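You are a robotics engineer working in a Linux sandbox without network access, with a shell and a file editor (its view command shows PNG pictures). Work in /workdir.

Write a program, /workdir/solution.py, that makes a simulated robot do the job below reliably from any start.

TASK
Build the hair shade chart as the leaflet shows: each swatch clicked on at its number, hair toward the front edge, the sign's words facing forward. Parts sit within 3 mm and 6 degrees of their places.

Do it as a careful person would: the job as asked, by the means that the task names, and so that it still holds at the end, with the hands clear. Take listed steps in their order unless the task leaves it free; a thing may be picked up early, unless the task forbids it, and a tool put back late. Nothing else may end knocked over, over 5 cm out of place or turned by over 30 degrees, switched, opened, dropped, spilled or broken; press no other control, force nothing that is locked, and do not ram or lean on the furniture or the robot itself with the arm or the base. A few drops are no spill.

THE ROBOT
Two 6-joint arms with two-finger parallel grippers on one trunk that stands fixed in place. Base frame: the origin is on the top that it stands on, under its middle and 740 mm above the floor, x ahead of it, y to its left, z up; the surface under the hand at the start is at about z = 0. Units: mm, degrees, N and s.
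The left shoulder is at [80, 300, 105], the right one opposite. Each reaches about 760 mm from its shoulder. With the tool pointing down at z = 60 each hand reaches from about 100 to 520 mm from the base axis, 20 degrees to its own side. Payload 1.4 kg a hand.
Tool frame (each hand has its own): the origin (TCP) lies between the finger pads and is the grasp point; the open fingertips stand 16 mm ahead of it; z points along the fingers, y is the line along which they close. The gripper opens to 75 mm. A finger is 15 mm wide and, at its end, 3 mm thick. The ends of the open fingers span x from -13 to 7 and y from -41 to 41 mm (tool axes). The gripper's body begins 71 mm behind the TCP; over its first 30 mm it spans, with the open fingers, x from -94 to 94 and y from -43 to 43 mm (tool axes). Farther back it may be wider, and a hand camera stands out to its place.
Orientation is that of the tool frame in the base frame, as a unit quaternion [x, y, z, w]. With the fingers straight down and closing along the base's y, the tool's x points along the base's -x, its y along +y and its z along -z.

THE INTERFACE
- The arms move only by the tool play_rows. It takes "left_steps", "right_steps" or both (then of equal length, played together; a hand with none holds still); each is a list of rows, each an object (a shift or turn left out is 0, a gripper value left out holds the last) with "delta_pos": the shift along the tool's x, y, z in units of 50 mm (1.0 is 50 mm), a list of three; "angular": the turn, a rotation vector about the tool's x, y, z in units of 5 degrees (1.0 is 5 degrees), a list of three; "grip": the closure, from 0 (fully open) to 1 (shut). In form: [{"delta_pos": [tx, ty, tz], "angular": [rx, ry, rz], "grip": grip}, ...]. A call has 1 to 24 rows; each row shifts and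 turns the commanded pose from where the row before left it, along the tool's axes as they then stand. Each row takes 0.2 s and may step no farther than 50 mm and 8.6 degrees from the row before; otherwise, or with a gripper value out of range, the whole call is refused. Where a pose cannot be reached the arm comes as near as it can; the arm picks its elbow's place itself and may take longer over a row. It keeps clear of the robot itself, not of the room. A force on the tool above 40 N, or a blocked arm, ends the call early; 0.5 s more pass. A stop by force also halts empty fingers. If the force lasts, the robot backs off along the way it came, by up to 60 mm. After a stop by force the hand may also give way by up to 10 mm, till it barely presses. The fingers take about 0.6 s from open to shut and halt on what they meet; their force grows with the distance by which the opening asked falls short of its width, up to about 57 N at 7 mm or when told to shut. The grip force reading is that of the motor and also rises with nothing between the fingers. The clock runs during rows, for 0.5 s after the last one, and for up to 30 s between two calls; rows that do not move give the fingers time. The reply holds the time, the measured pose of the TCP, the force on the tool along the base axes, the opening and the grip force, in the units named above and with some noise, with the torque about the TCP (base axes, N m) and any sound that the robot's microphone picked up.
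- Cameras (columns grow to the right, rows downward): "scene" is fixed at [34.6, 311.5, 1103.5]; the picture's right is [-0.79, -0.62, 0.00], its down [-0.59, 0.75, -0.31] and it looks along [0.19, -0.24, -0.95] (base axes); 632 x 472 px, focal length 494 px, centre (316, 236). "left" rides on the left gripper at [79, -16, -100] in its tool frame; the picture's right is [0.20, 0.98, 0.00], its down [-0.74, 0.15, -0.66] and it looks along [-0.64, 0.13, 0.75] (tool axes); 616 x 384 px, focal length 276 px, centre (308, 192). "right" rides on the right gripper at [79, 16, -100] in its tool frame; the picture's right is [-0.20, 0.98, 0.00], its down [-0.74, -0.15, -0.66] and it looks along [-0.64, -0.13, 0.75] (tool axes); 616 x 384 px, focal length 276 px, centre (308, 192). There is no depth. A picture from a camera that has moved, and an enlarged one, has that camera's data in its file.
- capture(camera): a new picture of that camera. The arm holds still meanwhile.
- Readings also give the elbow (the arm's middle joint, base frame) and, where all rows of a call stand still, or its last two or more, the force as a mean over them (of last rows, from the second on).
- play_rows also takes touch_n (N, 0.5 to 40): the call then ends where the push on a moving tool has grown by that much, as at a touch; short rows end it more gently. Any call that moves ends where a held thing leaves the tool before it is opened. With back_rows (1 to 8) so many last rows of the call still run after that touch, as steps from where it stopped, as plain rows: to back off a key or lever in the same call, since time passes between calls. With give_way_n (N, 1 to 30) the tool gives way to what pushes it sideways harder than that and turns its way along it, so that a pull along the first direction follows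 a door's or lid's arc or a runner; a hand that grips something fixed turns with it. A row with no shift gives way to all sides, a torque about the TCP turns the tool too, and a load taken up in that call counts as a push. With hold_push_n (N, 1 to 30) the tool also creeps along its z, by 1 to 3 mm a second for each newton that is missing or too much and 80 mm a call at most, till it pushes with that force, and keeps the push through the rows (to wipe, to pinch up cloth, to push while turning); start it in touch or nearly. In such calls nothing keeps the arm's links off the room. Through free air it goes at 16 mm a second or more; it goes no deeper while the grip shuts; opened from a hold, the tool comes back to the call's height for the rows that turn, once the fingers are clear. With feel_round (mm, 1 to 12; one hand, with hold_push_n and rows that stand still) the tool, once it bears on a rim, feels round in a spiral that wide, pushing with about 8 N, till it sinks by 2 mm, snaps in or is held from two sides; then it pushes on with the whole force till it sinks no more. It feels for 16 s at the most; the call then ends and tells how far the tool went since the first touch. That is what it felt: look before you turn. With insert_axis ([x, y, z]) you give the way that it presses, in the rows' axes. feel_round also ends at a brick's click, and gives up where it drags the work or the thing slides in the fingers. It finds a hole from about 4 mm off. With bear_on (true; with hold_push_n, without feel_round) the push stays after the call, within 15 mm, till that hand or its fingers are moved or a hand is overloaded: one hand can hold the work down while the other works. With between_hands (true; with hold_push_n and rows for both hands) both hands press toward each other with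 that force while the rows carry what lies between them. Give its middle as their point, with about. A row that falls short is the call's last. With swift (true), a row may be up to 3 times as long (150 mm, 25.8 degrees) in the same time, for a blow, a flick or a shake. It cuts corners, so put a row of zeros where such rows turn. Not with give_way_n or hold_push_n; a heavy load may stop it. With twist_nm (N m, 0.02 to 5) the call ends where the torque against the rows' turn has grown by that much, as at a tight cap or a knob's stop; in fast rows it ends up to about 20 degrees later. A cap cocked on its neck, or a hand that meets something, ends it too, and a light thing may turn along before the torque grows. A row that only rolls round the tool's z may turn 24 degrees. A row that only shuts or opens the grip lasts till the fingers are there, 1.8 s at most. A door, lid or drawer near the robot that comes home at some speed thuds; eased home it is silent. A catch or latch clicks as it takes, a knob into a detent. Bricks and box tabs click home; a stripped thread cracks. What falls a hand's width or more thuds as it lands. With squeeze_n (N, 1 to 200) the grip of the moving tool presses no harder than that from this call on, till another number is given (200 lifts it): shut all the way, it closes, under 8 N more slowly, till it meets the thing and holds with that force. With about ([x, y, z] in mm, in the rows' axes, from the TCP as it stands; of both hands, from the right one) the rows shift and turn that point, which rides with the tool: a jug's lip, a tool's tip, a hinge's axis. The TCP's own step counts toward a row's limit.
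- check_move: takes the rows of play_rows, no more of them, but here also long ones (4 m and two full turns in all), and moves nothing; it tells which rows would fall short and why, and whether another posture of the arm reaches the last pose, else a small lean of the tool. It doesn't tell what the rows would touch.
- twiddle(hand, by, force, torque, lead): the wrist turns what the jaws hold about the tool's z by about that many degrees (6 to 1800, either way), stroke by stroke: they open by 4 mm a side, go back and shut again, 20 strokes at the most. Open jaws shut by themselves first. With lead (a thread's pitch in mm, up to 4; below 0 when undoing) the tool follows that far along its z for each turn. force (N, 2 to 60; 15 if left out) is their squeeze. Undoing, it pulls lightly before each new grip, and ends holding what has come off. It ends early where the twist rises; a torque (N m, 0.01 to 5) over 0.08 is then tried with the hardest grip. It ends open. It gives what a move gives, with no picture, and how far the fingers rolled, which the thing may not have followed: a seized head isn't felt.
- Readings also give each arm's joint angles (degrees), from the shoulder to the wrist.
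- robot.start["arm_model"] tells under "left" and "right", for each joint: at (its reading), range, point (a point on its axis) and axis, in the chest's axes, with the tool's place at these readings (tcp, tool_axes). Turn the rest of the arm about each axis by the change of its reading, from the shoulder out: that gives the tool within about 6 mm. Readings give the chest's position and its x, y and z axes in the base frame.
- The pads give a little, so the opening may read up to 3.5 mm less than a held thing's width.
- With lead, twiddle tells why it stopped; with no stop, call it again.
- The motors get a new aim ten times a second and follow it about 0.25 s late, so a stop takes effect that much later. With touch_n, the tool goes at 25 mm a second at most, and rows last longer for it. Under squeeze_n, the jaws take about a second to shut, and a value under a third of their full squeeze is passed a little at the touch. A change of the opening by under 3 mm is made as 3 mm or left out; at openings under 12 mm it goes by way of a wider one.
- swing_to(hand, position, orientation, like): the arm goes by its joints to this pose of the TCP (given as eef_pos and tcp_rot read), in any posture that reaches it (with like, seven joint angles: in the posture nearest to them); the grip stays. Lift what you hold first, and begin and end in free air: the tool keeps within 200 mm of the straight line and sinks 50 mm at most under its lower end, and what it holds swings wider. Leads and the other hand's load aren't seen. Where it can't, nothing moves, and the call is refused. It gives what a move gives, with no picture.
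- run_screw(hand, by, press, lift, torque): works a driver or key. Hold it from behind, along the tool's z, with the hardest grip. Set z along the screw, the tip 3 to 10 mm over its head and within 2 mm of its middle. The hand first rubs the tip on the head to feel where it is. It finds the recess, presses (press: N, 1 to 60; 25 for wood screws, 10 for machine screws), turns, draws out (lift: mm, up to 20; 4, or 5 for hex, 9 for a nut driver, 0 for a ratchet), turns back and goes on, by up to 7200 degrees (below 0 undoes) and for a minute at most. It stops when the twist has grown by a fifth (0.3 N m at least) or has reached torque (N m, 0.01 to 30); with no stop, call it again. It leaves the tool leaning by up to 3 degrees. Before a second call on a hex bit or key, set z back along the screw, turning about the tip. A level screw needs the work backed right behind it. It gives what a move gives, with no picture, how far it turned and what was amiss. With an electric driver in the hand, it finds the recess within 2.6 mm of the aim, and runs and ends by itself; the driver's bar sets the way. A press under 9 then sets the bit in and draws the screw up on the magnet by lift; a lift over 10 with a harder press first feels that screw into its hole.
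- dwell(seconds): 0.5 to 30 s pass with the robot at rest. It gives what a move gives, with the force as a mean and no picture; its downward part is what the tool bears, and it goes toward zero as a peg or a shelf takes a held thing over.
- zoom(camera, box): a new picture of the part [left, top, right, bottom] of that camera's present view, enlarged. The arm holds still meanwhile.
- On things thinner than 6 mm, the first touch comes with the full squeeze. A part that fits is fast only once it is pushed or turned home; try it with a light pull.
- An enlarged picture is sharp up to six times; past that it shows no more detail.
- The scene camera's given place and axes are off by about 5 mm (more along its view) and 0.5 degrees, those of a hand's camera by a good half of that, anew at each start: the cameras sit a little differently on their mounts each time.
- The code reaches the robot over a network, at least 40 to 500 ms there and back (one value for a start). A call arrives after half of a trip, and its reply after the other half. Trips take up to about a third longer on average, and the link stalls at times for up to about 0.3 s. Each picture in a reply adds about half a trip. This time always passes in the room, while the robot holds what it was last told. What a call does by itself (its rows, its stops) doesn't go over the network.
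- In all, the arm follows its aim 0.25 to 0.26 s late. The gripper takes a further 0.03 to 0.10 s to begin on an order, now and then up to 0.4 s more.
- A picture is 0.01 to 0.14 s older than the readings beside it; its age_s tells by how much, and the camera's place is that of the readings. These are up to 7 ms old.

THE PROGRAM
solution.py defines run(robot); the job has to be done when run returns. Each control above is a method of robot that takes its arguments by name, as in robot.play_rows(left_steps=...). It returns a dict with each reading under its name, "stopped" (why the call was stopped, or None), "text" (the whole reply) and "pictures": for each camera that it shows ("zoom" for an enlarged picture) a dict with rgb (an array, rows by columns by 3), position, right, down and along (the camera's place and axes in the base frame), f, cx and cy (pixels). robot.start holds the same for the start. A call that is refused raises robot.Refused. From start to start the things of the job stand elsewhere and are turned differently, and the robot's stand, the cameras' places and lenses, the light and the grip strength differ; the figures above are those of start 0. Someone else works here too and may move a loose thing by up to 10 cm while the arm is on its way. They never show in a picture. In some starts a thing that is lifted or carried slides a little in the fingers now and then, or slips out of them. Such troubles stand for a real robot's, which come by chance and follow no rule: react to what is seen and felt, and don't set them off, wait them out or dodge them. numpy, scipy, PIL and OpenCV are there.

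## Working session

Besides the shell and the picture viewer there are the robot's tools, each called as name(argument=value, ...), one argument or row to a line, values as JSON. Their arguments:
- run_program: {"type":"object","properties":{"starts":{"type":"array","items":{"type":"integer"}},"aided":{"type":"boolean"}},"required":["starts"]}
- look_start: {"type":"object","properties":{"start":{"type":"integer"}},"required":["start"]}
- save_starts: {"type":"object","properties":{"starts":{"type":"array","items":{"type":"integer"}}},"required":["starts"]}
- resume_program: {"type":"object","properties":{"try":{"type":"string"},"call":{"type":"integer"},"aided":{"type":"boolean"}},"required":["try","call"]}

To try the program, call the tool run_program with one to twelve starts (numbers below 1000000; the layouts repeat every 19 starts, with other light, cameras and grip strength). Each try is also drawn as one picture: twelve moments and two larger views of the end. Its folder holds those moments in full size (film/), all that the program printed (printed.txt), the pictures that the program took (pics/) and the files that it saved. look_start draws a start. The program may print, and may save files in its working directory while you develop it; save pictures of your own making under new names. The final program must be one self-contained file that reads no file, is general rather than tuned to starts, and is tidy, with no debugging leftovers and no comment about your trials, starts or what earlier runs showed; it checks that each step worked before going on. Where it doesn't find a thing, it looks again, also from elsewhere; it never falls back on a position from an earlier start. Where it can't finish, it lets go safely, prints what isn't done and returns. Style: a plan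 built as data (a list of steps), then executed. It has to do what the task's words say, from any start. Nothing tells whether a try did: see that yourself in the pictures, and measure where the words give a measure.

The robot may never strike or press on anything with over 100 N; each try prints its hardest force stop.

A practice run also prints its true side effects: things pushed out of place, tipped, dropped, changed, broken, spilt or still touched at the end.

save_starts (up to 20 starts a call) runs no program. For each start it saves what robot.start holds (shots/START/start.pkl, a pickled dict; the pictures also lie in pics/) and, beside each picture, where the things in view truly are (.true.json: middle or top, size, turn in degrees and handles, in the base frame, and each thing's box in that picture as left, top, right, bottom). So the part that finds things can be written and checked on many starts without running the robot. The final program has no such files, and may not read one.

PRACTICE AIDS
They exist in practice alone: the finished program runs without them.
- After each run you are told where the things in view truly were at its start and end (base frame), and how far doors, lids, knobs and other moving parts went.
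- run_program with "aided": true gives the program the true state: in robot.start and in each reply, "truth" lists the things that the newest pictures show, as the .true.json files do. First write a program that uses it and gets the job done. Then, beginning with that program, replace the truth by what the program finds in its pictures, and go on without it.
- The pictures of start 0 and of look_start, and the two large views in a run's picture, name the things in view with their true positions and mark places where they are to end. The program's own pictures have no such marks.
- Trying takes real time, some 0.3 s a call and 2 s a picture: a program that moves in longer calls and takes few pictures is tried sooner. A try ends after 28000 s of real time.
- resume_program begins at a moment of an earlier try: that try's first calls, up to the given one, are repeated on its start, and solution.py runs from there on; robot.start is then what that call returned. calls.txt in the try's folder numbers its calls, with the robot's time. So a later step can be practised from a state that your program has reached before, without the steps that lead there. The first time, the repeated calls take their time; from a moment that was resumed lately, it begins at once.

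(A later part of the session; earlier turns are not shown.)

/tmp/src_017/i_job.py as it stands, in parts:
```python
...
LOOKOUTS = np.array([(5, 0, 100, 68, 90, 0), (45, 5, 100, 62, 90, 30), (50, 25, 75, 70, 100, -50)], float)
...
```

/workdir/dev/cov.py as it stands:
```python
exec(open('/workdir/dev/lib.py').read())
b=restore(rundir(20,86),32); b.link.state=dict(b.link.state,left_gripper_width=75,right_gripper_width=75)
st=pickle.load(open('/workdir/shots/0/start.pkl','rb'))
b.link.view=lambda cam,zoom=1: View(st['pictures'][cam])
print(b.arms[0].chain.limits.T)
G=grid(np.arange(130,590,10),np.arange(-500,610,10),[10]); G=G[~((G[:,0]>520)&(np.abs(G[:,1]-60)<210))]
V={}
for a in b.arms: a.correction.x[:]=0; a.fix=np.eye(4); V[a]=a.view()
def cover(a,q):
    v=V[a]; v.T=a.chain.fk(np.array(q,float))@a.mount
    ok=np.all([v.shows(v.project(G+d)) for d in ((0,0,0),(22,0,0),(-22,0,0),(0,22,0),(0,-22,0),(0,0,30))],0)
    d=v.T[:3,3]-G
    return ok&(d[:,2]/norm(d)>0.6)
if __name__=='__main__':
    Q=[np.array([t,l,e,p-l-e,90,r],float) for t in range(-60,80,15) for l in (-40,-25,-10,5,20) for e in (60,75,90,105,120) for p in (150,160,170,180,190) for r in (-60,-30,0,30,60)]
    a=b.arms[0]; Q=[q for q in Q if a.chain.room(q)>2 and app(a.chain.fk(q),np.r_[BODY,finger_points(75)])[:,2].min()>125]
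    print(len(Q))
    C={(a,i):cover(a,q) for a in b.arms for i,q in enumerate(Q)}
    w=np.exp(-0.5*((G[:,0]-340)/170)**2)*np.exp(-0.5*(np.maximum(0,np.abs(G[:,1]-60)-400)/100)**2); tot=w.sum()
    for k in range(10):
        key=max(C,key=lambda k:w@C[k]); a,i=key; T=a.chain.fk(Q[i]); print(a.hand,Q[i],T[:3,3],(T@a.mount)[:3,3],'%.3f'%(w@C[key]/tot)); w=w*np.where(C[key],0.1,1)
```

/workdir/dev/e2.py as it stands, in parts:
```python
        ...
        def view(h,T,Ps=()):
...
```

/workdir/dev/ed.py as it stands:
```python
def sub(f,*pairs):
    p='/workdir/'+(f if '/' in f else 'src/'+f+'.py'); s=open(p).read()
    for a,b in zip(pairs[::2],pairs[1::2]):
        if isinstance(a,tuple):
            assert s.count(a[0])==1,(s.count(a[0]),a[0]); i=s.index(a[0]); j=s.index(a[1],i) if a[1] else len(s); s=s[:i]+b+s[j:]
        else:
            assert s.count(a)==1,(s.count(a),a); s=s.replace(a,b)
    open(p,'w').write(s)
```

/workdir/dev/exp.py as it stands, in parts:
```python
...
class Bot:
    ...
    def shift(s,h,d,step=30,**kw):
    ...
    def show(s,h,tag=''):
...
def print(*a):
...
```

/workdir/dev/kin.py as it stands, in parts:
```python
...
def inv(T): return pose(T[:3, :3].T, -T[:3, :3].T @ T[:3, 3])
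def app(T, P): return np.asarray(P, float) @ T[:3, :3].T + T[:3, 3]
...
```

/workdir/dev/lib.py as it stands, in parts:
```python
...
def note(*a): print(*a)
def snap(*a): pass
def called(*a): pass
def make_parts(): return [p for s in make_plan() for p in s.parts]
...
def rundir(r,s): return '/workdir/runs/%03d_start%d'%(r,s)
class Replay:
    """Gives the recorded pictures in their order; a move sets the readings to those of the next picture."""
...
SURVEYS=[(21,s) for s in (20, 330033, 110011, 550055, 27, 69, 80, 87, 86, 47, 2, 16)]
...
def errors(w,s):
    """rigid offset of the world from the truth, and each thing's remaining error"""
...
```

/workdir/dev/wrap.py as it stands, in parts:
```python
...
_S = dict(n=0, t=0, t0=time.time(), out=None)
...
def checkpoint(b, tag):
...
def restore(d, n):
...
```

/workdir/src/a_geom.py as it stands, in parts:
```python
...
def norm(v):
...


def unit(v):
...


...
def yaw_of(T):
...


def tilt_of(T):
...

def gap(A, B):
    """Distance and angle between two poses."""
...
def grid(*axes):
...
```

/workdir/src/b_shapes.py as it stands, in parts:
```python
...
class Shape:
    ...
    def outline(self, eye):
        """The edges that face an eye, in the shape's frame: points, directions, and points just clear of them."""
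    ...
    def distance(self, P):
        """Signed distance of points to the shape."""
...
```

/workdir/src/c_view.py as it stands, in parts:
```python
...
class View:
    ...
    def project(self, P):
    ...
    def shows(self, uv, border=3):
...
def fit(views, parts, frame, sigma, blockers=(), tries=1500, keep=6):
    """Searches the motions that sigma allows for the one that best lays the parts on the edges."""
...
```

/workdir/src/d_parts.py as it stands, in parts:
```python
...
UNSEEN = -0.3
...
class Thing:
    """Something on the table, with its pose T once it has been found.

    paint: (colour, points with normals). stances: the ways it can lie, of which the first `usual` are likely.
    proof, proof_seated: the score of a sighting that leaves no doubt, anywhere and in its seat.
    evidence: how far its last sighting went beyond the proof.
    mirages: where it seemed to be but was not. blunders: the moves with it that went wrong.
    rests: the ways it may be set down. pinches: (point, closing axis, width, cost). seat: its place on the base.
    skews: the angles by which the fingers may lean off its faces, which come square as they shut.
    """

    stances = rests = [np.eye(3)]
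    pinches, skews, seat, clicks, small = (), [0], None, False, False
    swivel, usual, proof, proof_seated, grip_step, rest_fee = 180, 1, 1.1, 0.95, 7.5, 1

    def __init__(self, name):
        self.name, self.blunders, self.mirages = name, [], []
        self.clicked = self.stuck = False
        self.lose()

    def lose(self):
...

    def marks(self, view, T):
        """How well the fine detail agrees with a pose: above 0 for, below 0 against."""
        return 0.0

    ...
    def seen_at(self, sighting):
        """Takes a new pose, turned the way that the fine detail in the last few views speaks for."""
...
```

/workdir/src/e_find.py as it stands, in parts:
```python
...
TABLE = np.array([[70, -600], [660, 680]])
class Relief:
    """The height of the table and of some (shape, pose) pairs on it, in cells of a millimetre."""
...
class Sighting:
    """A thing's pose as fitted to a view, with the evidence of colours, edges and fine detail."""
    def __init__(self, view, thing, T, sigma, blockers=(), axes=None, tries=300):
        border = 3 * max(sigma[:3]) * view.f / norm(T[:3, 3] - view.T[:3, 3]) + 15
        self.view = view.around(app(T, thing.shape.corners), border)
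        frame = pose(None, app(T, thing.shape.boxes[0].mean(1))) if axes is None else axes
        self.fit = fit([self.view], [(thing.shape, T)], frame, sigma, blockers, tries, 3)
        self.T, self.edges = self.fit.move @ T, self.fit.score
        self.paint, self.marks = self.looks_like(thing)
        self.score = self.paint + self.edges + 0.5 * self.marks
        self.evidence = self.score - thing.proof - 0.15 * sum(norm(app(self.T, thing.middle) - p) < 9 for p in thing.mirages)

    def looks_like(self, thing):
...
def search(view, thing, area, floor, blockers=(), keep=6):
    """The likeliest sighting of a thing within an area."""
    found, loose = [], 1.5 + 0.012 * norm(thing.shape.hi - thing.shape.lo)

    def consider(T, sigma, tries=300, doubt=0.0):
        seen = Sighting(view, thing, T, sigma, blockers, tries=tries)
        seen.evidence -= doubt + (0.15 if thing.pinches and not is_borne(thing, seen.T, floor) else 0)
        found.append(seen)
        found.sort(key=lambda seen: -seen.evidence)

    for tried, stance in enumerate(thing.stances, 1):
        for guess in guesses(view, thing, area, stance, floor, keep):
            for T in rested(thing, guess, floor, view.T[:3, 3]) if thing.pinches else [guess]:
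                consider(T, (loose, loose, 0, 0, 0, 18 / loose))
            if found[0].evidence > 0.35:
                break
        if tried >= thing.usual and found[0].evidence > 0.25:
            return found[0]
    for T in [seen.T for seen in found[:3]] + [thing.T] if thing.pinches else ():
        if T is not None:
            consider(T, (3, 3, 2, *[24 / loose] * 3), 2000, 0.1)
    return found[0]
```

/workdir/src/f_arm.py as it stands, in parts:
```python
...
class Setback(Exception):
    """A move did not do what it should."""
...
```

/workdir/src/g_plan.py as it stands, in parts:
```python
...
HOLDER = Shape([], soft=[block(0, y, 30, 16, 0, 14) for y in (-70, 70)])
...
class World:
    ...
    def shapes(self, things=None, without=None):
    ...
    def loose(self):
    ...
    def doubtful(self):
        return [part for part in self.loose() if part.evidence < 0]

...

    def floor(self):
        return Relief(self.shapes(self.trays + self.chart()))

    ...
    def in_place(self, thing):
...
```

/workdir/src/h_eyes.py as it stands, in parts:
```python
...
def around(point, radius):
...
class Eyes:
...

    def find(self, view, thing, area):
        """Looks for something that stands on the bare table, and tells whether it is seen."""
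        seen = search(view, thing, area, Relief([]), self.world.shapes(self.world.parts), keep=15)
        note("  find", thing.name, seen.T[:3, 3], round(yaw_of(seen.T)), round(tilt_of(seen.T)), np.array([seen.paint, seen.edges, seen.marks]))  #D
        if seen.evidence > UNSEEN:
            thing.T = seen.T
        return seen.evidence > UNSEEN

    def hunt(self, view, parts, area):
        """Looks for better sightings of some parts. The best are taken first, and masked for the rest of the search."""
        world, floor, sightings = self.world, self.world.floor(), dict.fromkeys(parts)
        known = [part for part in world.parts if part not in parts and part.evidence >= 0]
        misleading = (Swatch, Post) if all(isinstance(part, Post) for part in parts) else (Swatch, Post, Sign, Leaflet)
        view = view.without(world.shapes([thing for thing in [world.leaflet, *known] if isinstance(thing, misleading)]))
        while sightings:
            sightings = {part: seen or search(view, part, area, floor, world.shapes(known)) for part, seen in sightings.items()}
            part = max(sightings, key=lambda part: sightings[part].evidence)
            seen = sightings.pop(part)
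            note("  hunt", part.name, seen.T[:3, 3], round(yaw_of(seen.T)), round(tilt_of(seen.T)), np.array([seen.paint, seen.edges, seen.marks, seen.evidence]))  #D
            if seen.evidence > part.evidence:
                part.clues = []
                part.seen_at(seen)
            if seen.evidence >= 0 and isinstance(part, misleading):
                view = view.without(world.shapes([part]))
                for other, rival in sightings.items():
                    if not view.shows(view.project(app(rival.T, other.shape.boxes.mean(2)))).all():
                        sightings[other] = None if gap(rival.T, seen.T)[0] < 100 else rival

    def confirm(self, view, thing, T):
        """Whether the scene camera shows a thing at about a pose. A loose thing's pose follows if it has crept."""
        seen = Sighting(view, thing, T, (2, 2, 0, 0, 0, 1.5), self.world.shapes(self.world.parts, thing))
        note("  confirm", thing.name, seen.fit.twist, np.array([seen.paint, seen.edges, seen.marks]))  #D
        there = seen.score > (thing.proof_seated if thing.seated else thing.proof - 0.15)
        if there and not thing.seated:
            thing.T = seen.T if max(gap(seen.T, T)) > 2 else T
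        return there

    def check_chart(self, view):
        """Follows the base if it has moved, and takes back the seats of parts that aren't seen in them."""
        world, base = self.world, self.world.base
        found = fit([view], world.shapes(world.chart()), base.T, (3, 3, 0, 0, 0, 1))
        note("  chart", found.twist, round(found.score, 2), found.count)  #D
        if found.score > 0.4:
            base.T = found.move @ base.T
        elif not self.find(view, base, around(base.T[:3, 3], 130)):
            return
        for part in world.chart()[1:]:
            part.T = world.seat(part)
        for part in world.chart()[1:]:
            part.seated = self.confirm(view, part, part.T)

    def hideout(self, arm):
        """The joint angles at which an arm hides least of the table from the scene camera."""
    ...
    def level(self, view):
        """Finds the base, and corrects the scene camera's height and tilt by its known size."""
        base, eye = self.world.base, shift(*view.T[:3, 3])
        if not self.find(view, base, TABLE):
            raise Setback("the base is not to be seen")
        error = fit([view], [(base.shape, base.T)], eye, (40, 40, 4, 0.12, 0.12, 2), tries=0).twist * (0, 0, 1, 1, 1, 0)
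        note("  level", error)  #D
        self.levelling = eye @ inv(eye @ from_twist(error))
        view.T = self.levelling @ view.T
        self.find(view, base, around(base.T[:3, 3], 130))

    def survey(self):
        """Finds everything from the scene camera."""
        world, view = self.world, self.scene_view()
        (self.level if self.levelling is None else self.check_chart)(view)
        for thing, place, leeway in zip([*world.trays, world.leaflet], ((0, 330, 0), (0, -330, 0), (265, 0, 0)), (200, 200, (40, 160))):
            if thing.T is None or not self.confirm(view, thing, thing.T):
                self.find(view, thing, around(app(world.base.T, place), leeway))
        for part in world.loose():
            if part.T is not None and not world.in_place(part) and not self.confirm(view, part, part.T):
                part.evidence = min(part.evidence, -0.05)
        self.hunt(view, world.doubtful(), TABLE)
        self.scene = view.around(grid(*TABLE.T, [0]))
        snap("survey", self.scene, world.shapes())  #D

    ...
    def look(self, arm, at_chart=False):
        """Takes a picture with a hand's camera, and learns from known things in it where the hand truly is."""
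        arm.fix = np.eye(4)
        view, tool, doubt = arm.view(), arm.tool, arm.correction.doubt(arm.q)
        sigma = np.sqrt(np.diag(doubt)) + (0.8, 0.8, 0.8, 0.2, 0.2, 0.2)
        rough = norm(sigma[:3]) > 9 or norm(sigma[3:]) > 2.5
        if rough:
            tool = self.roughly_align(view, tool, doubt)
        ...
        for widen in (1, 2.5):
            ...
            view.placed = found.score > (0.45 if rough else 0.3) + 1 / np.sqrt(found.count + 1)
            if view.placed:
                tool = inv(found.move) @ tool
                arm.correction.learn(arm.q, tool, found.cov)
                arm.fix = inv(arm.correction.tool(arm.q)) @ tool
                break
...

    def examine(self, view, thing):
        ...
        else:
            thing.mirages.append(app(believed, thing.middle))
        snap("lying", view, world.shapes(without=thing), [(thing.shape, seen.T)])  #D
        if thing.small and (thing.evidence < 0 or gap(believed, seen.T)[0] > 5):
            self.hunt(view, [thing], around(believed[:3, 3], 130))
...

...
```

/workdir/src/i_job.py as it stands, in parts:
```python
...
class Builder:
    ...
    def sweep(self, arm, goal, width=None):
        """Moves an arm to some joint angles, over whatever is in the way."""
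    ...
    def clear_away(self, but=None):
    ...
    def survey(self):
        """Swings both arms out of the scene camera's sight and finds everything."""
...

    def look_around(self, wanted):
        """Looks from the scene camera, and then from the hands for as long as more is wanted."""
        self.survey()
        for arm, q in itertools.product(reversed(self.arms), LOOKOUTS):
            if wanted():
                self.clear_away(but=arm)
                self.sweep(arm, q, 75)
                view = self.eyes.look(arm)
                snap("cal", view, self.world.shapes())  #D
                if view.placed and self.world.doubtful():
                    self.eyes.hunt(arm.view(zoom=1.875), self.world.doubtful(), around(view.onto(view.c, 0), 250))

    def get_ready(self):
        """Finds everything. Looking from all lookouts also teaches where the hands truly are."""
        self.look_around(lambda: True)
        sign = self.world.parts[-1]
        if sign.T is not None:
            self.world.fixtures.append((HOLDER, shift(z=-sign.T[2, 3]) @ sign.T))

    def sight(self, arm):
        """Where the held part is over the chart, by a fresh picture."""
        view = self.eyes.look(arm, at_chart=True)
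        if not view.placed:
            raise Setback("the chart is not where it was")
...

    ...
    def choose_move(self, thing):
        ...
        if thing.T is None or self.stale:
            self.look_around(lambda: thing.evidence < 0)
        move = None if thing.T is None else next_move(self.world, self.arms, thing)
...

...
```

```bash
cd /workdir/dev && cat > /tmp/e.py <<'EOF'
exec(open('/workdir/dev/ed.py').read())
sub('d_parts', """    def marks(self, view, T):
        \"\"\"How well the fine""", """    def dismiss(self):
        \"\"\"Gives up its pose as a false one.\"\"\"
        note("  DISMISS", self.name, self.T[:3, 3])  #D
        self.mirages.append(app(self.T, self.middle))
        self.lose()

    def share_within(self, other):
        \"\"\"How much of it lies within another thing.\"\"\"
        core = np.vstack([grid(*np.linspace(*box.T, 7)[1::2].T) for box in self.shape.boxes[:2]])
        return (other.shape.distance(app(inv(other.T) @ self.T, core)) < 0).mean()

    def marks(self, view, T):
        \"\"\"How well the fine""")
sub('g_plan', """    def floor(self):""", """    def untangle(self):
        \"\"\"Of two parts that seem to take up the same room, dismisses the less certain.\"\"\"
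        for weak, strong in itertools.combinations(sorted(self.loose(), key=lambda part: part.evidence), 2):
            if len(self.shapes([weak, strong])) == 2 and max(weak.share_within(strong), strong.share_within(weak)) > 0.15:
                weak.dismiss()

    def floor(self):""")
sub('e_find', "consider(T, (loose, loose, 0, 0, 0, 18 / loose))", "consider(T, (loose, loose, 0, 0, 0, 18 / loose), doubt=0.1 * (tried > thing.usual))")
sub('h_eyes', """            part = max(sightings, key=lambda part: sightings[part].evidence)
""", """            part = max(sightings, key=lambda part: (not isinstance(part, Post), sightings[part].evidence))
""", """Looks for better sightings of some parts. The best are taken first, and masked for the rest of the search.""",
"""Looks for better sightings of some parts. Each is masked for the rest of the search: the best first, the plain posts last.""",
"""                        sightings[other] = None if gap(rival.T, seen.T)[0] < 100 else rival
""", """                        sightings[other] = None if gap(rival.T, seen.T)[0] < 100 else rival
        world.untangle()

    def review(self, view):
        \"\"\"Refits the trays and loose parts of which a hand has a good view, and dismisses those that it doesn't show.\"\"\"
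        world = self.world
        for thing in world.trays + world.loose():
            if thing.T is None:
                continue
            others, toward = world.shapes(world.parts, thing), view.T[:3, 3] - thing.T[:3, 3]
            whole = thing.shape.outline(app(inv(thing.T), view.T[:3, 3]))[0]
            shown = view.shows(view.project(view.outline(world.shapes([thing]), others)[0])).sum() / len(whole)
            if shown > 0.3:
                seen = Sighting(view, thing, thing.T, (2, 2, 0, 0, 0, 1.5), others)
                note("  review", thing.name, "shown %.2f dist %.0f steep %.2f" % (shown, norm(toward), unit(toward)[2]), seen.fit.twist, np.array([seen.paint, seen.edges, seen.marks]), thing.T[:3, 3])  #D
""")
sub('i_job', """                if view.placed and self.world.doubtful():
""", """                if view.placed:
                    self.eyes.review(view)
                if view.placed and self.world.doubtful():
""")
s=open('/workdir/dev/sv.py').read()
s='''exec(open('/workdir/dev/lib.py').read())
def one(r,s,mode):
    """mode s: survey and save; l: load and look"""
    global note, snap
    d=f'/workdir/v/w{s}'; os.makedirs(d,exist_ok=True); os.chdir(d)
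    log=open(f'{d}/{mode}.txt','w')
    def note(*a): print(*[' '.join(str(x).split()) if isinstance(x,np.ndarray) else x for x in a],file=log,flush=True)
    R=_S['robot']=Replay(rundir(r,s),s); t=time.process_time()
    if mode=='s':
        b=Builder(R,make_parts())
        try: b.survey()
        except Setback as e: print(s,e); return
        os.system('rm -f *.pkl'); _S['n']=0; checkpoint(b,'')
    else:
        b=restore(d,0); R.pics=[p for p in R.pics if p[1]!='scene']; b.survey=lambda:None
        def snap(*a): _S['n']=R.n; _snap(*a)
        b.get_ready(); del b.survey; _S['n']=1; checkpoint(b,'')
    off,E=errors(b.world,s); e=np.array(list(E.values())); ok=norm(e)<5
    sh=lambda n:n.replace('swatch ','').replace(' strip','')
    print(s,'rms',np.round(np.sqrt((e[ok]**2).mean(0)),1),'doubt',*[sh(p.name)+'?'*(p.T is None) for p in b.world.things if p.T is None or p in b.world.doubtful()],'| bad',*[sh(k)+str(np.round(v)) for k,v in E.items() if norm(v)>=5 and not (k[-2:] in('B1','T3','S1','.0') and 45<norm(v)<57)],'| trays',*[np.round(app(b.world.M,t.T[:3,3])[:2]) for t in b.world.trays if t.T is not None],'cpu %.0f'%(time.process_time()-t),flush=True)
if __name__=='__main__':
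    a=sys.argv[1]
    for r,s in (SURVEYS[int(a[1])::2] if a[0]=='h' else [x for x in SURVEYS if str(x[1]) in a.split(',')]):
        for m in sys.argv[2]: one(r,s,m)
'''
open('/workdir/dev/sv.py','w').write(s)
s=open('/workdir/dev/lib.py').read().replace("def snap(*a): pass","_snap=snap\ndef snap(*a): pass"); open('/workdir/dev/lib.py','w').write(s)
EOF
python /tmp/e.py; cat > par.sh <<'EOF'
#!/bin/bash
# par.sh mode start...
export OMP_NUM_THREADS=1 OPENBLAS_NUM_THREADS=1; cd /workdir/dev; m=$1; shift
echo ${@:-20 330033 80 110011 550055 27 69 87 86 47 2 16} | tr ' ' '\n' | xargs -P2 -I{} python sv.py {} $m 2>&1 | cut -c1-500
EOF
chmod +x par.sh; ./par.sh sl
```

```text
Still running in the background as job /tmp/bash_jobs.1000/959b8d08d41c (pid 2563).
```

```bash
cat /tmp/bash_jobs.1000/959b8d08d41c/stdout; cd /workdir/v; for s in 20 330033 80 110011 550055 27 69 87 86 47 2 16; do echo -n "$s: "; grep -e look -e rough w$s/l.txt | awk '/rough/{printf "R "} /look/{printf "%s/%s ", $(NF-1), $NF}'; echo; done
cat > /tmp/q.py <<'EOF'
import re,glob,numpy as np
R=[]
for f in glob.glob('/workdir/v/w*/l.txt'):
    for l in open(f):
        m=re.match(r'\s*review (.*) shown (\S+) dist (\S+) steep (\S+) \[(.*?)\] \[(.*?)\] \[(.*?)\]',l)
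        if m:
            v=[np.array(x.split(),float) for x in m.groups()[4:]]; R.append((f.split('/')[3],m[1],*map(float,m.groups()[1:4]),*v))
for k in ('tray','strip','swatch','post','sign'):
    r=[x for x in R if k in x[1]]; sc=np.array([x[6]@(1,1,.5) for x in r]); print(k,len(r),'score',np.percentile(sc,[5,25,50,75]).round(2),'shown',np.percentile([x[2] for x in r],[25,50,75,95]).round(2),'shift',np.percentile([np.linalg.norm(x[5][:2]) for x in r],[50,75,95]).round(1))
    for i in np.argsort(sc)[:9]: x=r[i]; print('   ',*x[:5],x[5][:2],x[6],x[7].round())
EOF
python /tmp/q.py
```

```text
330033 rms [0.9 0.5 0.3] doubt warm? 1.0 4.0? 7.0? 10.0? 5.6? 6.4 8.3? 9.5 V2 B1? T3? | bad sign[ 5.  4. -0.] | trays [336. 380.] [ 335. -240.] cpu 76
20 rms [0.8 1.2 0.9] doubt 1.0 4.0 7.0? 10.0? 5.6? 6.4 8.3 9.5 V2? B1 T3? S1 sign? | bad | trays [336. 431.] [ 332. -192.] cpu 83
20 rms [0.8 1.  0.8] doubt | bad | trays [336. 430.] [ 332. -192.] cpu 120
330033 rms [0.6 0.5 0.4] doubt | bad sign[ 5.  4. -0.] | trays [336. 380.] [ 335. -240.] cpu 183
80 rms [0.3 0.6 0.3] doubt natural? 1.0 4.0? 7.0 10.0? 5.6 6.4 8.3? 9.5 V2 B1? T3? S1 right post | bad sign[-28. 615. -34.] | trays [249. 389.] [ 335. -240.] cpu 65
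110011 rms [1.  1.1 0.4] doubt right post? | bad | trays [335. 429.] [ 331. -192.] cpu 56
110011 rms [0.6 0.5 0.4] doubt | bad sign[ 3. -4. -0.] | trays [335. 429.] [ 331. -192.] cpu 13
550055 rms [0.3 0.3 0.4] doubt | bad | trays [339. 383.] [ 335. -240.] cpu 76
550055 rms [0.3 0.3 0.4] doubt | bad | trays [339. 383.] [ 335. -240.] cpu 10
80 rms [0.4 0.5 1.1] doubt B1 | bad sign[-28. 615. -34.] | trays [249. 389.] [ 335. -241.] cpu 180
27 rms [0.6 0.7 0.4] doubt | bad | trays [336. 379.] [ 336. -239.] cpu 60
27 rms [0.6 0.7 0.4] doubt | bad | trays [336. 379.] [ 336. -239.] cpu 10
69 rms [0.5 1.2 0.4] doubt | bad | trays [337. 357.] [ 335. -289.] cpu 58
87 rms [0.6 0.7 0.4] doubt right post | bad right post[-7.  8.  0.] | trays [335. 380.] [ 335. -241.] cpu 30
69 rms [0.5 1.2 0.4] doubt | bad | trays [337. 357.] [ 335. -289.] cpu 10
87 rms [0.5 0.6 0.4] doubt | bad | trays [335. 381.] [ 335. -240.] cpu 13
86 rms [0.2 0.6 0.4] doubt | bad | trays [336. 374.] [ 335. -240.] cpu 24
47 rms [0.3 0.4 0.4] doubt | bad | trays [285. 431.] [ 285. -190.] cpu 22
86 rms [0.2 0.6 0.4] doubt | bad | trays [336. 374.] [ 335. -240.] cpu 11
47 rms [0.3 0.4 0.4] doubt | bad | trays [285. 431.] [ 285. -190.] cpu 10
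2 rms [0.6 0.8 0.4] doubt 10.0? | bad | trays [336. 379.] [ 336. -239.] cpu 63
16 rms [0.5 0.6 0.4] doubt 10.0? right post | bad | trays [336. 329.] [ 336. -290.] cpu 69
2 rms [0.6 0.8 0.4] doubt | bad | trays [336. 379.] [ 336. -239.] cpu 20
16 rms [0.5 0.6 0.4] doubt | bad | trays [336. 329.] [ 336. -290.] cpu 31
20: R 0.24/2337 0.64/2180 R 0.66/1574 0.63/2288 0.72/1186 0.76/386 R 0.59/2186 R 0.66/1783 0.63/2246 0.67/2034 0.73/1377 
330033: R 0.26/2007 0.33/1942 R 0.49/1220 0.6/1363 0.71/1608 0.79/826 R 0.59/1971 R 0.62/1588 0.71/2094 0.69/1803 0.71/1273 
80: R 0.66/2297 R 0.62/1740 0.69/1877 0.81/1392 0.85/396 R 0.47/1729 0.51/1755 R 0.65/1781 0.67/2370 0.6/1554 0.59/1242 
110011: R 0.74/2660 R 0.6/1633 0.69/2502 0.78/1150 0.75/376 R 0.69/2248 R 0.73/1892 0.76/2277 0.7/2044 0.77/1390 
550055: R 0.75/2836 R 0.67/1262 0.76/2036 0.84/1322 0.85/569 R 0.69/2034 R 0.68/1716 0.74/2057 0.72/1930 0.76/1201 
27: R 0.65/2736 R 0.64/1413 0.68/2137 0.78/1470 0.78/771 R 0.71/2162 R 0.66/1541 0.7/2114 0.71/1792 0.75/1346 
69: R 0.71/2706 R 0.72/1048 0.68/2015 0.82/1627 0.83/1102 R 0.72/2331 R 0.73/1268 0.73/1996 0.8/1624 0.78/1177 
87: R 0.71/2808 R 0.64/1276 0.69/2134 0.8/1480 0.74/775 R 0.74/2052 R 0.71/1705 0.79/2163 0.79/1825 0.82/1349 
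86: R 0.72/3072 R 0.64/1161 0.73/2205 0.79/1658 0.84/881 R 0.73/1935 R 0.68/2020 0.75/2358 0.81/1487 0.79/1158 
47: R 0.75/2321 R 0.63/1563 0.69/1997 0.77/1057 0.93/164 R 0.72/1982 R 0.74/1583 0.77/1927 0.74/1873 0.82/1169 
2: R 0.71/2643 R 0.6/1288 0.66/1936 0.81/1391 0.84/660 R 0.65/2064 R 0.68/1748 0.68/2087 0.72/1670 0.73/1244 
16: R 0.72/2380 R 0.71/1399 0.71/2004 0.78/1846 0.78/1270 R 0.73/2489 R 0.73/1336 0.72/1871 0.78/1573 0.74/1129 
tray 84 score [0.95 1.19 1.26 1.33] shown [0.35 0.43 0.61 0.71] shift [0.3 0.6 1.1]
    w80 left tray 0.44 464.0 0.88 [ 0.75 -0.09] [0.25 0.28 0.  ] [251. 391.  -0.]
    w80 left tray 0.31 534.0 0.78 [ 0.1  -8.84] [0.33 0.57 0.  ] [251. 391.  -0.]
    w330033 left tray 0.34 549.0 0.41 [-0.94 -0.43] [0.33 0.6  0.  ] [341. 367.  -0.]
    w80 right tray 0.35 418.0 0.49 [ 0.11 -0.05] [0.27 0.66 0.  ] [ 336. -239.   -0.]
    w80 left tray 0.37 477.0 0.9 [ 0.66 -6.51] [0.36 0.58 0.  ] [251. 391.  -0.]
    w20 right tray 0.33 378.0 0.53 [-0.62 -0.13] [0.29 0.71 0.  ] [ 338. -196.   -0.]
    w2 right tray 0.33 411.0 0.52 [ 0.01 -1.07] [0.28 0.72 0.  ] [ 330. -232.   -0.]
    w80 right tray 0.39 427.0 0.53 [4.62 0.28] [0.28 0.73 0.  ] [ 336. -239.   -0.]
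    w330033 right tray 0.31 428.0 0.52 [-0.45 -0.03] [0.3  0.75 0.  ] [ 336. -254.    0.]
strip 119 score [1.07 1.17 1.28 1.44] shown [0.52 0.66 0.82 0.96] shift [0.3 0.5 0.8]
    w2 warm strip 0.31 558.0 0.4 [ 0.17 -0.17] [0.33 0.53 0.  ] [436. 386.   6.]
    w87 warm strip 0.39 556.0 0.39 [ 0.36 -0.51] [0.35 0.58 0.  ] [425. 371.   6.]
    w27 fashion strip 0.33 542.0 0.4 [-0.5   0.16] [0.33 0.63 0.  ] [325. 385.   6.]
    w27 warm strip 0.54 552.0 0.4 [ 0.1  -0.57] [0.42 0.61 0.  ] [432. 386.   6.]
    w16 fashion strip 0.4 348.0 0.56 [-0.28 -0.09] [0.36 0.68 0.  ] [314. 336.   6.]
    w16 warm strip 0.64 592.0 0.36 [ 0.46 -0.35] [0.42 0.62 0.  ] [495. 409.   4.]
    w2 fashion strip 0.38 505.0 0.81 [-0.3   0.17] [0.39 0.68 0.  ] [325. 342.   6.]
    w47 natural strip 0.46 472.0 0.83 [-0.09  0.03] [0.36 0.72 0.  ] [175. 432.   6.]
    w80 warm strip 0.36 461.0 0.43 [-0.55 -0.43] [0.35 0.74 0.  ] [445. 382.   6.]
swatch 504 score [1.11 1.41 1.62 1.76] shown [0.77 0.89 0.92 1.  ] shift [0.2 0.4 1. ]
    w27 swatch 4.0 0.45 482.0 0.85 [0.47 0.93] [0.34 0.53 0.  ] [ 397. -231.    6.]
    w2 swatch B1 0.94 448.0 0.47 [-0.33  0.99] [ 0.29  0.67 -0.14] [ 363. -275.    6.]
    w20 swatch V2 0.32 336.0 0.58 [0.43 0.7 ] [0.3 0.6 0. ] [ 235. -188.    6.]
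    w27 swatch B1 0.87 460.0 0.47 [-0.33  0.71] [ 0.31  0.67 -0.13] [ 379. -275.    6.]
    w69 swatch 4.0 0.52 496.0 0.81 [-0.32  0.38] [0.37 0.56 0.  ] [ 414. -286.    6.]
    w80 swatch 5.6 0.58 380.0 0.52 [-0.18  0.34] [0.24 0.7  0.01] [ 405. -130.    6.]
    w87 swatch 1.0 0.33 321.0 0.61 [0.13 0.24] [0.3  0.62 0.1 ] [ 297. -300.    6.]
    w80 swatch 4.0 0.89 448.0 0.44 [-0.28 -0.06] [0.27 0.64 0.15] [ 406. -237.    6.]
    w20 swatch B1 0.89 447.0 0.44 [-0.47  0.94] [ 0.31  0.75 -0.14] [ 402. -251.    6.]
post 74 score [1.21 1.5  1.7  1.84] shown [0.72 1.   1.   1.  ] shift [0.6 1.3 4.1]
    w27 left post 0.44 554.0 0.39 [-1.07 -0.23] [ 0.19  0.24 -0.  ] [ 458. -366.    9.]
    w20 right post 0.61 484.0 0.45 [-1.76 -2.01] [0.37 0.67 0.  ] [ 441. -305.    3.]
    w27 left post 0.61 574.0 0.33 [-1.05  0.86] [0.47 0.6  0.1 ] [ 458. -366.    9.]
    w87 left post 0.63 454.0 0.86 [-0.36 -0.5 ] [0.37 0.84 0.  ] [ 207. -416.   -0.]
    w86 right post 0.34 499.0 0.82 [ 0.41 -0.28] [0.37 0.84 0.  ] [ 290. -343.    6.]
    w86 left post 0.75 567.0 0.37 [-1.13 -1.25] [0.5  0.74 0.  ] [ 450. -401.    9.]
    w87 left post 0.42 538.0 0.76 [-0.21 -0.54] [0.35 0.9  0.  ] [ 207. -416.   -0.]
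    w2 right post 0.32 527.0 0.4 [-0.57 -1.24] [0.37 0.83 0.13] [ 324. -365.    6.]
    w20 right post 1.0 424.0 0.99 [ 1.21 -5.09] [0.57 0.7  0.  ] [ 441. -305.    3.]
sign 53 score [0.95 1.08 1.18 1.31] shown [0.44 0.54 0.74 1.  ] shift [1.3 2.3 4.8]
    w550055 sign 0.41 446.0 0.47 [ 1.47 -0.83] [ 0.27  0.44 -0.12] [ 465. -241.    6.]
    w16 sign 0.52 485.0 0.45 [ 0.24 -1.51] [ 0.41  0.57 -0.08] [ 455. -281.    6.]
    w47 sign 0.6 330.0 0.59 [0.36 0.24] [0.29 0.61 0.1 ] [ 421. -188.    6.]
    w47 sign 0.43 418.0 0.47 [0.01 0.59] [0.34 0.55 0.13] [ 421. -188.    6.]
    w330033 sign 0.77 447.0 0.49 [-2.91 -0.18] [ 0.55  0.5  -0.14] [ 477. -250.    6.]
    w2 sign 0.31 476.0 0.4 [ 2.09 -2.21] [0.43 0.48 0.15] [ 464. -232.    6.]
    w110011 sign 0.44 385.0 0.51 [-0.73  3.33] [0.36 0.58 0.13] [ 470. -202.    6.]
    w47 sign 0.32 417.0 0.91 [-0.28 -0.24] [0.31 0.66 0.07] [ 421. -188.    6.]
    w20 sign 0.43 377.0 0.52 [ 0.34 -1.27] [0.37 0.6  0.13] [ 472. -204.    6.]
```

```bash
cd /workdir/dev && cat >> /tmp/q.py <<'EOF'
print('----')
for k in ('tray','strip','swatch','post','sign'):
    r=[x for x in R if k in x[1] and x[4]>0.7 and x[2]>(0.3 if k=='tray' else 0.55)]; sc=np.array([x[6]@(1,1,.5) for x in r]); print(k,len(r),np.sort(sc)[:14].round(2))
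EOF
python /tmp/q.py | sed -n '/----/,$p'; grep -e "B1" -e look /workdir/v/w80/l.txt | cut -c1-170
```

```text
----
tray 67 [0.53 0.9  0.94 1.17 1.18 1.18 1.19 1.2  1.2  1.2  1.21 1.21 1.22 1.22]
strip 75 [1.1  1.13 1.14 1.17 1.18 1.18 1.19 1.19 1.2  1.21 1.21 1.21 1.22 1.22]
swatch 246 [1.18 1.24 1.29 1.32 1.42 1.44 1.47 1.47 1.47 1.49 1.5  1.5  1.5  1.51]
post 45 [1.21 1.27 1.37 1.42 1.43 1.5  1.5  1.56 1.57 1.58 1.6  1.62 1.62 1.68]
sign 15 [1.07 1.16 1.2  1.25 1.29 1.29 1.31 1.34 1.34 1.34 1.39 1.44 1.46 1.55]
  look right False [-3.82 4.66 -7.02 -1.12 0.18 1.17] sigma [3. 3. 3. 0.8 0.8 0.8] 0.66 2297
  hunt swatch B1 [ 488.73 -179.26 5.9 ] 66 0 [ 0.53 0.41 -0.07 -0.6 ]
  look right False [ 3.18 -0.73 0.37 0.21 -0.41 -0.18] sigma [3. 3. 3. 0.8 0.8 0.8] 0.62 1740
  hunt swatch B1 [314.05 84.01 27.1 ] 15 90 [ 0.49 0.59 -0.12 -0.58]
  look right False [-0.14 -0.3 0.73 0.06 -0.16 0.18] sigma [2.93 3. 2.06 0.6 0.6 0.55] 0.69 1877
  hunt swatch B1 [542.19 105.57 10.04] 177 64 [ 0.25 0.97 0. -0.38]
  look right False [-2.05 1.28 1.68 0.41 -0.17 0.03] sigma [3.21 3.3 2.47 0.57 0.58 0.57] 0.81 1392
  hunt swatch B1 [ 500.4 -297.76 16.9 ] -87 90 [ 0.47 0.43 -0.11 -0.75]
  look right False [-1.6 -1.7 -0.05 -0.1 -0.18 0.03] sigma [3.57 2.86 2.85 0.61 0.58 0.55] 0.85 396
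  hunt swatch B1 [ 414.94 -547.64 -0. ] -2 0 [ 0.18 0.6 0. -0.72]
  look left False [11.9 6.75 -3.02 0.88 -2.6 0.63] sigma [3. 3. 3. 0.8 0.8 0.8] 0.47 1729
  look left False [12.2 18.15 0.2 2.21 -3.41 1.21] sigma [7.5 7.5 7.5 2. 2. 2. ] 0.51 1755
  hunt swatch B1 [544.67 257.84 16.97] -88 176 [ 0.32 0.54 0. -0.74]
  look left False [-2.87 1.54 2.02 -0.06 1.27 -2.41] sigma [3. 3. 3. 0.8 0.8 0.8] 0.65 1781
  hunt swatch B1 [ 405.88 -291.86 5.9 ] -1 0 [ 0.51 0.73 0.44 -0.04]
  look left False [ 1.65 2.19 3.51 0.22 -0.35 -0.27] sigma [2.97 3.05 2.1 0.61 0.6 0.55] 0.67 2370
  review swatch B1 shown 0.88 dist 489 steep 0.41 [ 0.01 1.36 -0. -0. -0. 0.17] [0.37 0.67 0.05] [ 405.88 -291.86 5.9 ]
  hunt swatch B1 [ 406.88 -291.15 5.87] 1 3 [ 0.42 0.79 0.26 -0.26]
  look left False [-3.03 7. 3.42 0.67 -0.48 -0.44] sigma [3.24 3.62 2.48 0.58 0.58 0.57] 0.6 1554
  hunt swatch B1 [345.65 494.59 5.9 ] 91 0 [ 0.38 0.44 -0.18 -0.77]
  look left False [-0.68 1.09 0.84 0.27 -0.3 -0.54] sigma [3.52 2.94 2.86 0.61 0.58 0.54] 0.59 1242
  hunt swatch B1 [496.57 496.66 12.1 ] 92 101 [ 0.08 0.81 0. -0.71]
```

```bash
cd /workdir/dev && cat > /tmp/e.py <<'EOF'
exec(open('/workdir/dev/ed.py').read())
sub('d_parts', """        self.mirages.append(app(self.T, self.middle))
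        self.lose()
""", """        self.mirages += [(app(T, self.middle), view.T[:3, 3]) for view, T in self.clues[:1]]
        self.lose()
""", """    mirages: where it seemed to be but was not.""", """    mirages: where, and from where, it seemed to be but was not.""",
"""        self.clicked = self.stuck = False
""", """        self.clicked = self.stuck = False
        self.glimpse = np.eye(4), np.inf
""", """    pinches, skews, seat, clicks, small = (), [0], None, False, False""", """    pinches, skews, seat, middle, clicks, small = (), [0], None, np.zeros(3), False, False""",
"""    evidence: how far its last sighting went beyond the proof.""", """    evidence: how far its last sighting went beyond the proof. glimpse: its pose and score at the scene camera's last check.""")
sub('e_find', """        self.evidence = self.score - thing.proof - 0.15 * sum(norm(app(self.T, thing.middle) - p) < 9 for p in thing.mirages)
""", """        eye = view.T[:3, 3]
        self.shown = self.fit.count / (1 + len(thing.shape.outline(app(inv(self.T), eye))[0]))
        belied = sum(norm(app(self.T, thing.middle) - point) < 12 and norm(eye - source) < 40 for point, source in thing.mirages)
        self.evidence = self.score - thing.proof - 0.4 * belied - 2 * max(0, 0.25 - self.shown)
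""")
sub('h_eyes', ("    def find(self, view, thing, area):", "    def hunt("), '''    def find(self, view, thing, area):
        """Looks for a better sighting of something that stands on the bare table."""
        seen = search(view, thing, area, Relief([]), self.world.shapes(self.world.parts), keep=15)
        note("  find", thing.name, seen.T[:3, 3], round(yaw_of(seen.T)), round(tilt_of(seen.T)), np.array([seen.paint, seen.edges, seen.shown, seen.evidence]))  #D
        if seen.evidence > thing.evidence:
            thing.seen_at(seen)

    def find_base(self, view, area):
        base = self.world.base
        base.evidence = UNSEEN
        self.find(view, base, area)
        if base.evidence == UNSEEN:
            raise Setback("the base is not to be seen")

    def find_doubtful(self, view, area):
        """Looks for all that is in doubt: the trays first, since the parts lie on them."""
        world = self.world
        for tray, side in zip(world.trays, (330, -330)):
            place = app(world.base.T, (0, side, 0))
            if tray.evidence < 0 and area[0, 1] < place[1] < area[1, 1]:
                self.find(view, tray, around(place, 200))
        self.hunt(view, [part for part in world.parts if part in world.doubtful()], area)

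''', ("    def review(self, view):", "    def check_chart("), '''    def review(self, view):
        """Refits the trays and loose parts of which a hand has a good view, and dismisses those that it doesn't show."""
        world = self.world
        for thing in world.trays + world.loose():
            if thing.T is None or unit(view.T[:3, 3] - thing.T[:3, 3])[2] < 0.7 or view.shows(view.project(thing.core())).mean() < 0.6:
                continue
            standing = [part for part in world.parts if not isinstance(part, Strip) or thing in world.trays]
            seen = Sighting(view, thing, thing.T, (2, 2, 0, 0, 0, 1.5), world.shapes(standing, thing))
            note("  review", thing.name, seen.fit.twist, np.array([seen.paint, seen.edges, seen.marks, seen.shown]), thing.T[:3, 3])  #D
            if seen.score < 1 and seen.shown > 0.35:
                thing.dismiss()
            elif seen.evidence > thing.evidence:
                thing.seen_at(seen)

    def confirm(self, view, thing):
        """Whether the scene camera shows a thing, or shows it as well as before. A loose thing's pose follows if it has crept."""
        seen = Sighting(view, thing, thing.T, (2, 2, 0, 0, 0, 1.5), self.world.shapes(self.world.parts, thing))
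        note("  confirm", thing.name, seen.fit.twist, np.array([seen.paint, seen.edges, seen.marks]))  #D
        (T, score), thing.glimpse = thing.glimpse, (thing.T, seen.score)
        there = seen.score > (thing.proof_seated if thing.seated else thing.proof - 0.15)
        if there and not thing.seated and max(gap(seen.T, thing.T)) > 2.5:
            thing.T = seen.T
        return there or max(gap(T, thing.T)) < 5 and seen.score > score - 0.2

''', """        elif not self.find(view, base, around(base.T[:3, 3], 130)):
            return
""", """        else:
            self.find_base(view, around(base.T[:3, 3], 130))
""", "self.confirm(view, part, part.T)\n\n", "self.confirm(view, part)\n\n",
"""        if not self.find(view, base, TABLE):
            raise Setback("the base is not to be seen")
""", """        self.find_base(view, TABLE)
""", """        self.find(view, base, around(base.T[:3, 3], 130))

    def survey""", """        self.find_base(view, around(base.T[:3, 3], 130))
        self.find(view, self.world.leaflet, around(app(base.T, (265, 0, 0)), (40, 160)))

    def survey""",
("        for thing, place, leeway in zip(", "        self.scene = view.around"), """        for thing in world.trays + [part for part in world.loose() if not world.in_place(part)]:
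            if thing.T is not None and not self.confirm(view, thing):
                thing.evidence = min(thing.evidence, -0.05)
        self.find_doubtful(view, TABLE)
""",
"""        else:
            thing.mirages.append(app(believed, thing.middle))
""", """        else:
            thing.dismiss()
""")
sub('g_plan', "return [part for part in self.loose() if part.evidence < 0]", "return [thing for thing in self.trays + self.loose() if thing.evidence < 0]")
sub('d_parts', """        core = np.vstack([grid(*np.linspace(*box.T, 7)[1::2].T) for box in self.shape.boxes[:2]])
        return (other.shape.distance(app(inv(other.T) @ self.T, core)) < 0).mean()
""", """        return (other.shape.distance(app(inv(other.T), self.core())) < 0).mean()
""", """    def share_within(""", """    def core(self):
        \"\"\"Points spread through its main parts.\"\"\"
        return app(self.T, np.vstack([grid(*np.linspace(*box.T, 7)[1::2].T) for box in self.shape.boxes[:2]]))

    def share_within(""")
sub('i_job', ("    def look_around(self, wanted):", "    def sight("), '''    def look_around(self, wanted):
        """Looks from the hands, from one lookout after the other, for as long as more is wanted."""
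        for arm, q in itertools.product(reversed(self.arms), LOOKOUTS):
            if wanted():
                self.clear_away(but=arm)
                self.sweep(arm, q, 75)
                view = self.eyes.look(arm)
                snap("cal", view, self.world.shapes())  #D
                if view.placed:
                    self.eyes.review(view)
                if view.placed and self.world.doubtful() and view.T[2, 3] > 300:
                    self.eyes.find_doubtful(arm.view(zoom=1.875), around(view.T[:3, 3], 340))

    def get_ready(self):
        """Finds everything. Looking from all lookouts also teaches where the hands truly are."""
        self.survey()
        self.look_around(lambda: True)
        self.look_around(self.world.doubtful)
        sign = self.world.parts[-1]
        if sign.T is not None:
            self.world.fixtures.append((HOLDER, shift(z=-sign.T[2, 3]) @ sign.T))

''', """            self.look_around(lambda: thing.evidence < 0)""", """            self.survey()
            self.look_around(lambda: thing.evidence < 0)""")
s=open('/workdir/dev/sv.py').read().replace("R.pics=[p for p in R.pics if p[1]!='scene']","R.pics=[p for p in R.pics if p[1]!='scene']*2"); open('/workdir/dev/sv.py','w').write(s)
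EOF
python /tmp/e.py; cat ed.py; grep -n "def hunt" -B3 -A3 ../src/h_eyes.py; ./par.sh sl 80 87 20 330033
```

```text
def sub(f,*pairs):
    p='/workdir/'+(f if '/' in f else 'src/'+f+'.py'); s=open(p).read()
    for a,b in zip(pairs[::2],pairs[1::2]):
        if isinstance(a,tuple):
            assert s.count(a[0])==1,(s.count(a[0]),a[0]); i=s.index(a[0]); j=s.index(a[1],i) if a[1] else len(s); s=s[:i]+b+s[j:]
        else:
            assert s.count(a)==1,(s.count(a),a); s=s.replace(a,b)
    open(p,'w').write(s)
46-                self.find(view, tray, around(place, 200))
47-        self.hunt(view, [part for part in world.parts if part in world.doubtful()], area)
48-
49:    def hunt(self, view, parts, area):
50-        """Looks for better sightings of some parts. Each is masked for the rest of the search: the best first, the plain posts last."""
51-        world, floor, sightings = self.world, self.world.floor(), dict.fromkeys(parts)
52-        known = [part for part in world.parts if part not in parts and part.evidence >= 0]
87 rms [0.6 0.7 0.4] doubt right post | bad right post[-7.  8.  0.] | trays [335. 380.] [ 335. -241.] cpu 33
87 rms [0.4 0.5 0.4] doubt | bad | trays [335. 381.] [ 335. -241.] cpu 11
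80 rms [0.3 0.6 0.3] doubt left tray right tray natural? 1.0 4.0? 7.0 10.0? 5.6 6.4 8.3? 9.5 V2 B1? T3? S1 right post | bad sign[-28. 615. -34.] | trays [249. 389.] [ 335. -240.] cpu 69
80 rms [0.3 0.5 0.5] doubt | bad sign[-28. 615. -34.] | trays [335. 381.] [ 335. -241.] cpu 38
20 rms [0.8 1.2 0.9] doubt left tray right tray 1.0 4.0 7.0? 10.0? 5.6? 6.4 8.3 9.5 V2? B1 T3? S1 sign? | bad | trays [336. 431.] [ 332. -192.] cpu 78
20 rms [0.9 0.6 0.7] doubt | bad | trays [335. 430.] [ 331. -193.] cpu 25
330033 rms [0.9 0.5 0.3] doubt left tray right tray warm? 1.0 4.0? 7.0? 10.0? 5.6? 6.4 8.3? 9.5 V2 B1? T3? | bad sign[ 5.  4. -0.] | trays [336. 380.] [ 335. -240.] cpu 69
330033 rms [0.7 0.5 0.4] doubt | bad sign[ 5.  4. -0.] | trays [335. 380.] [ 335. -241.] cpu 100
```

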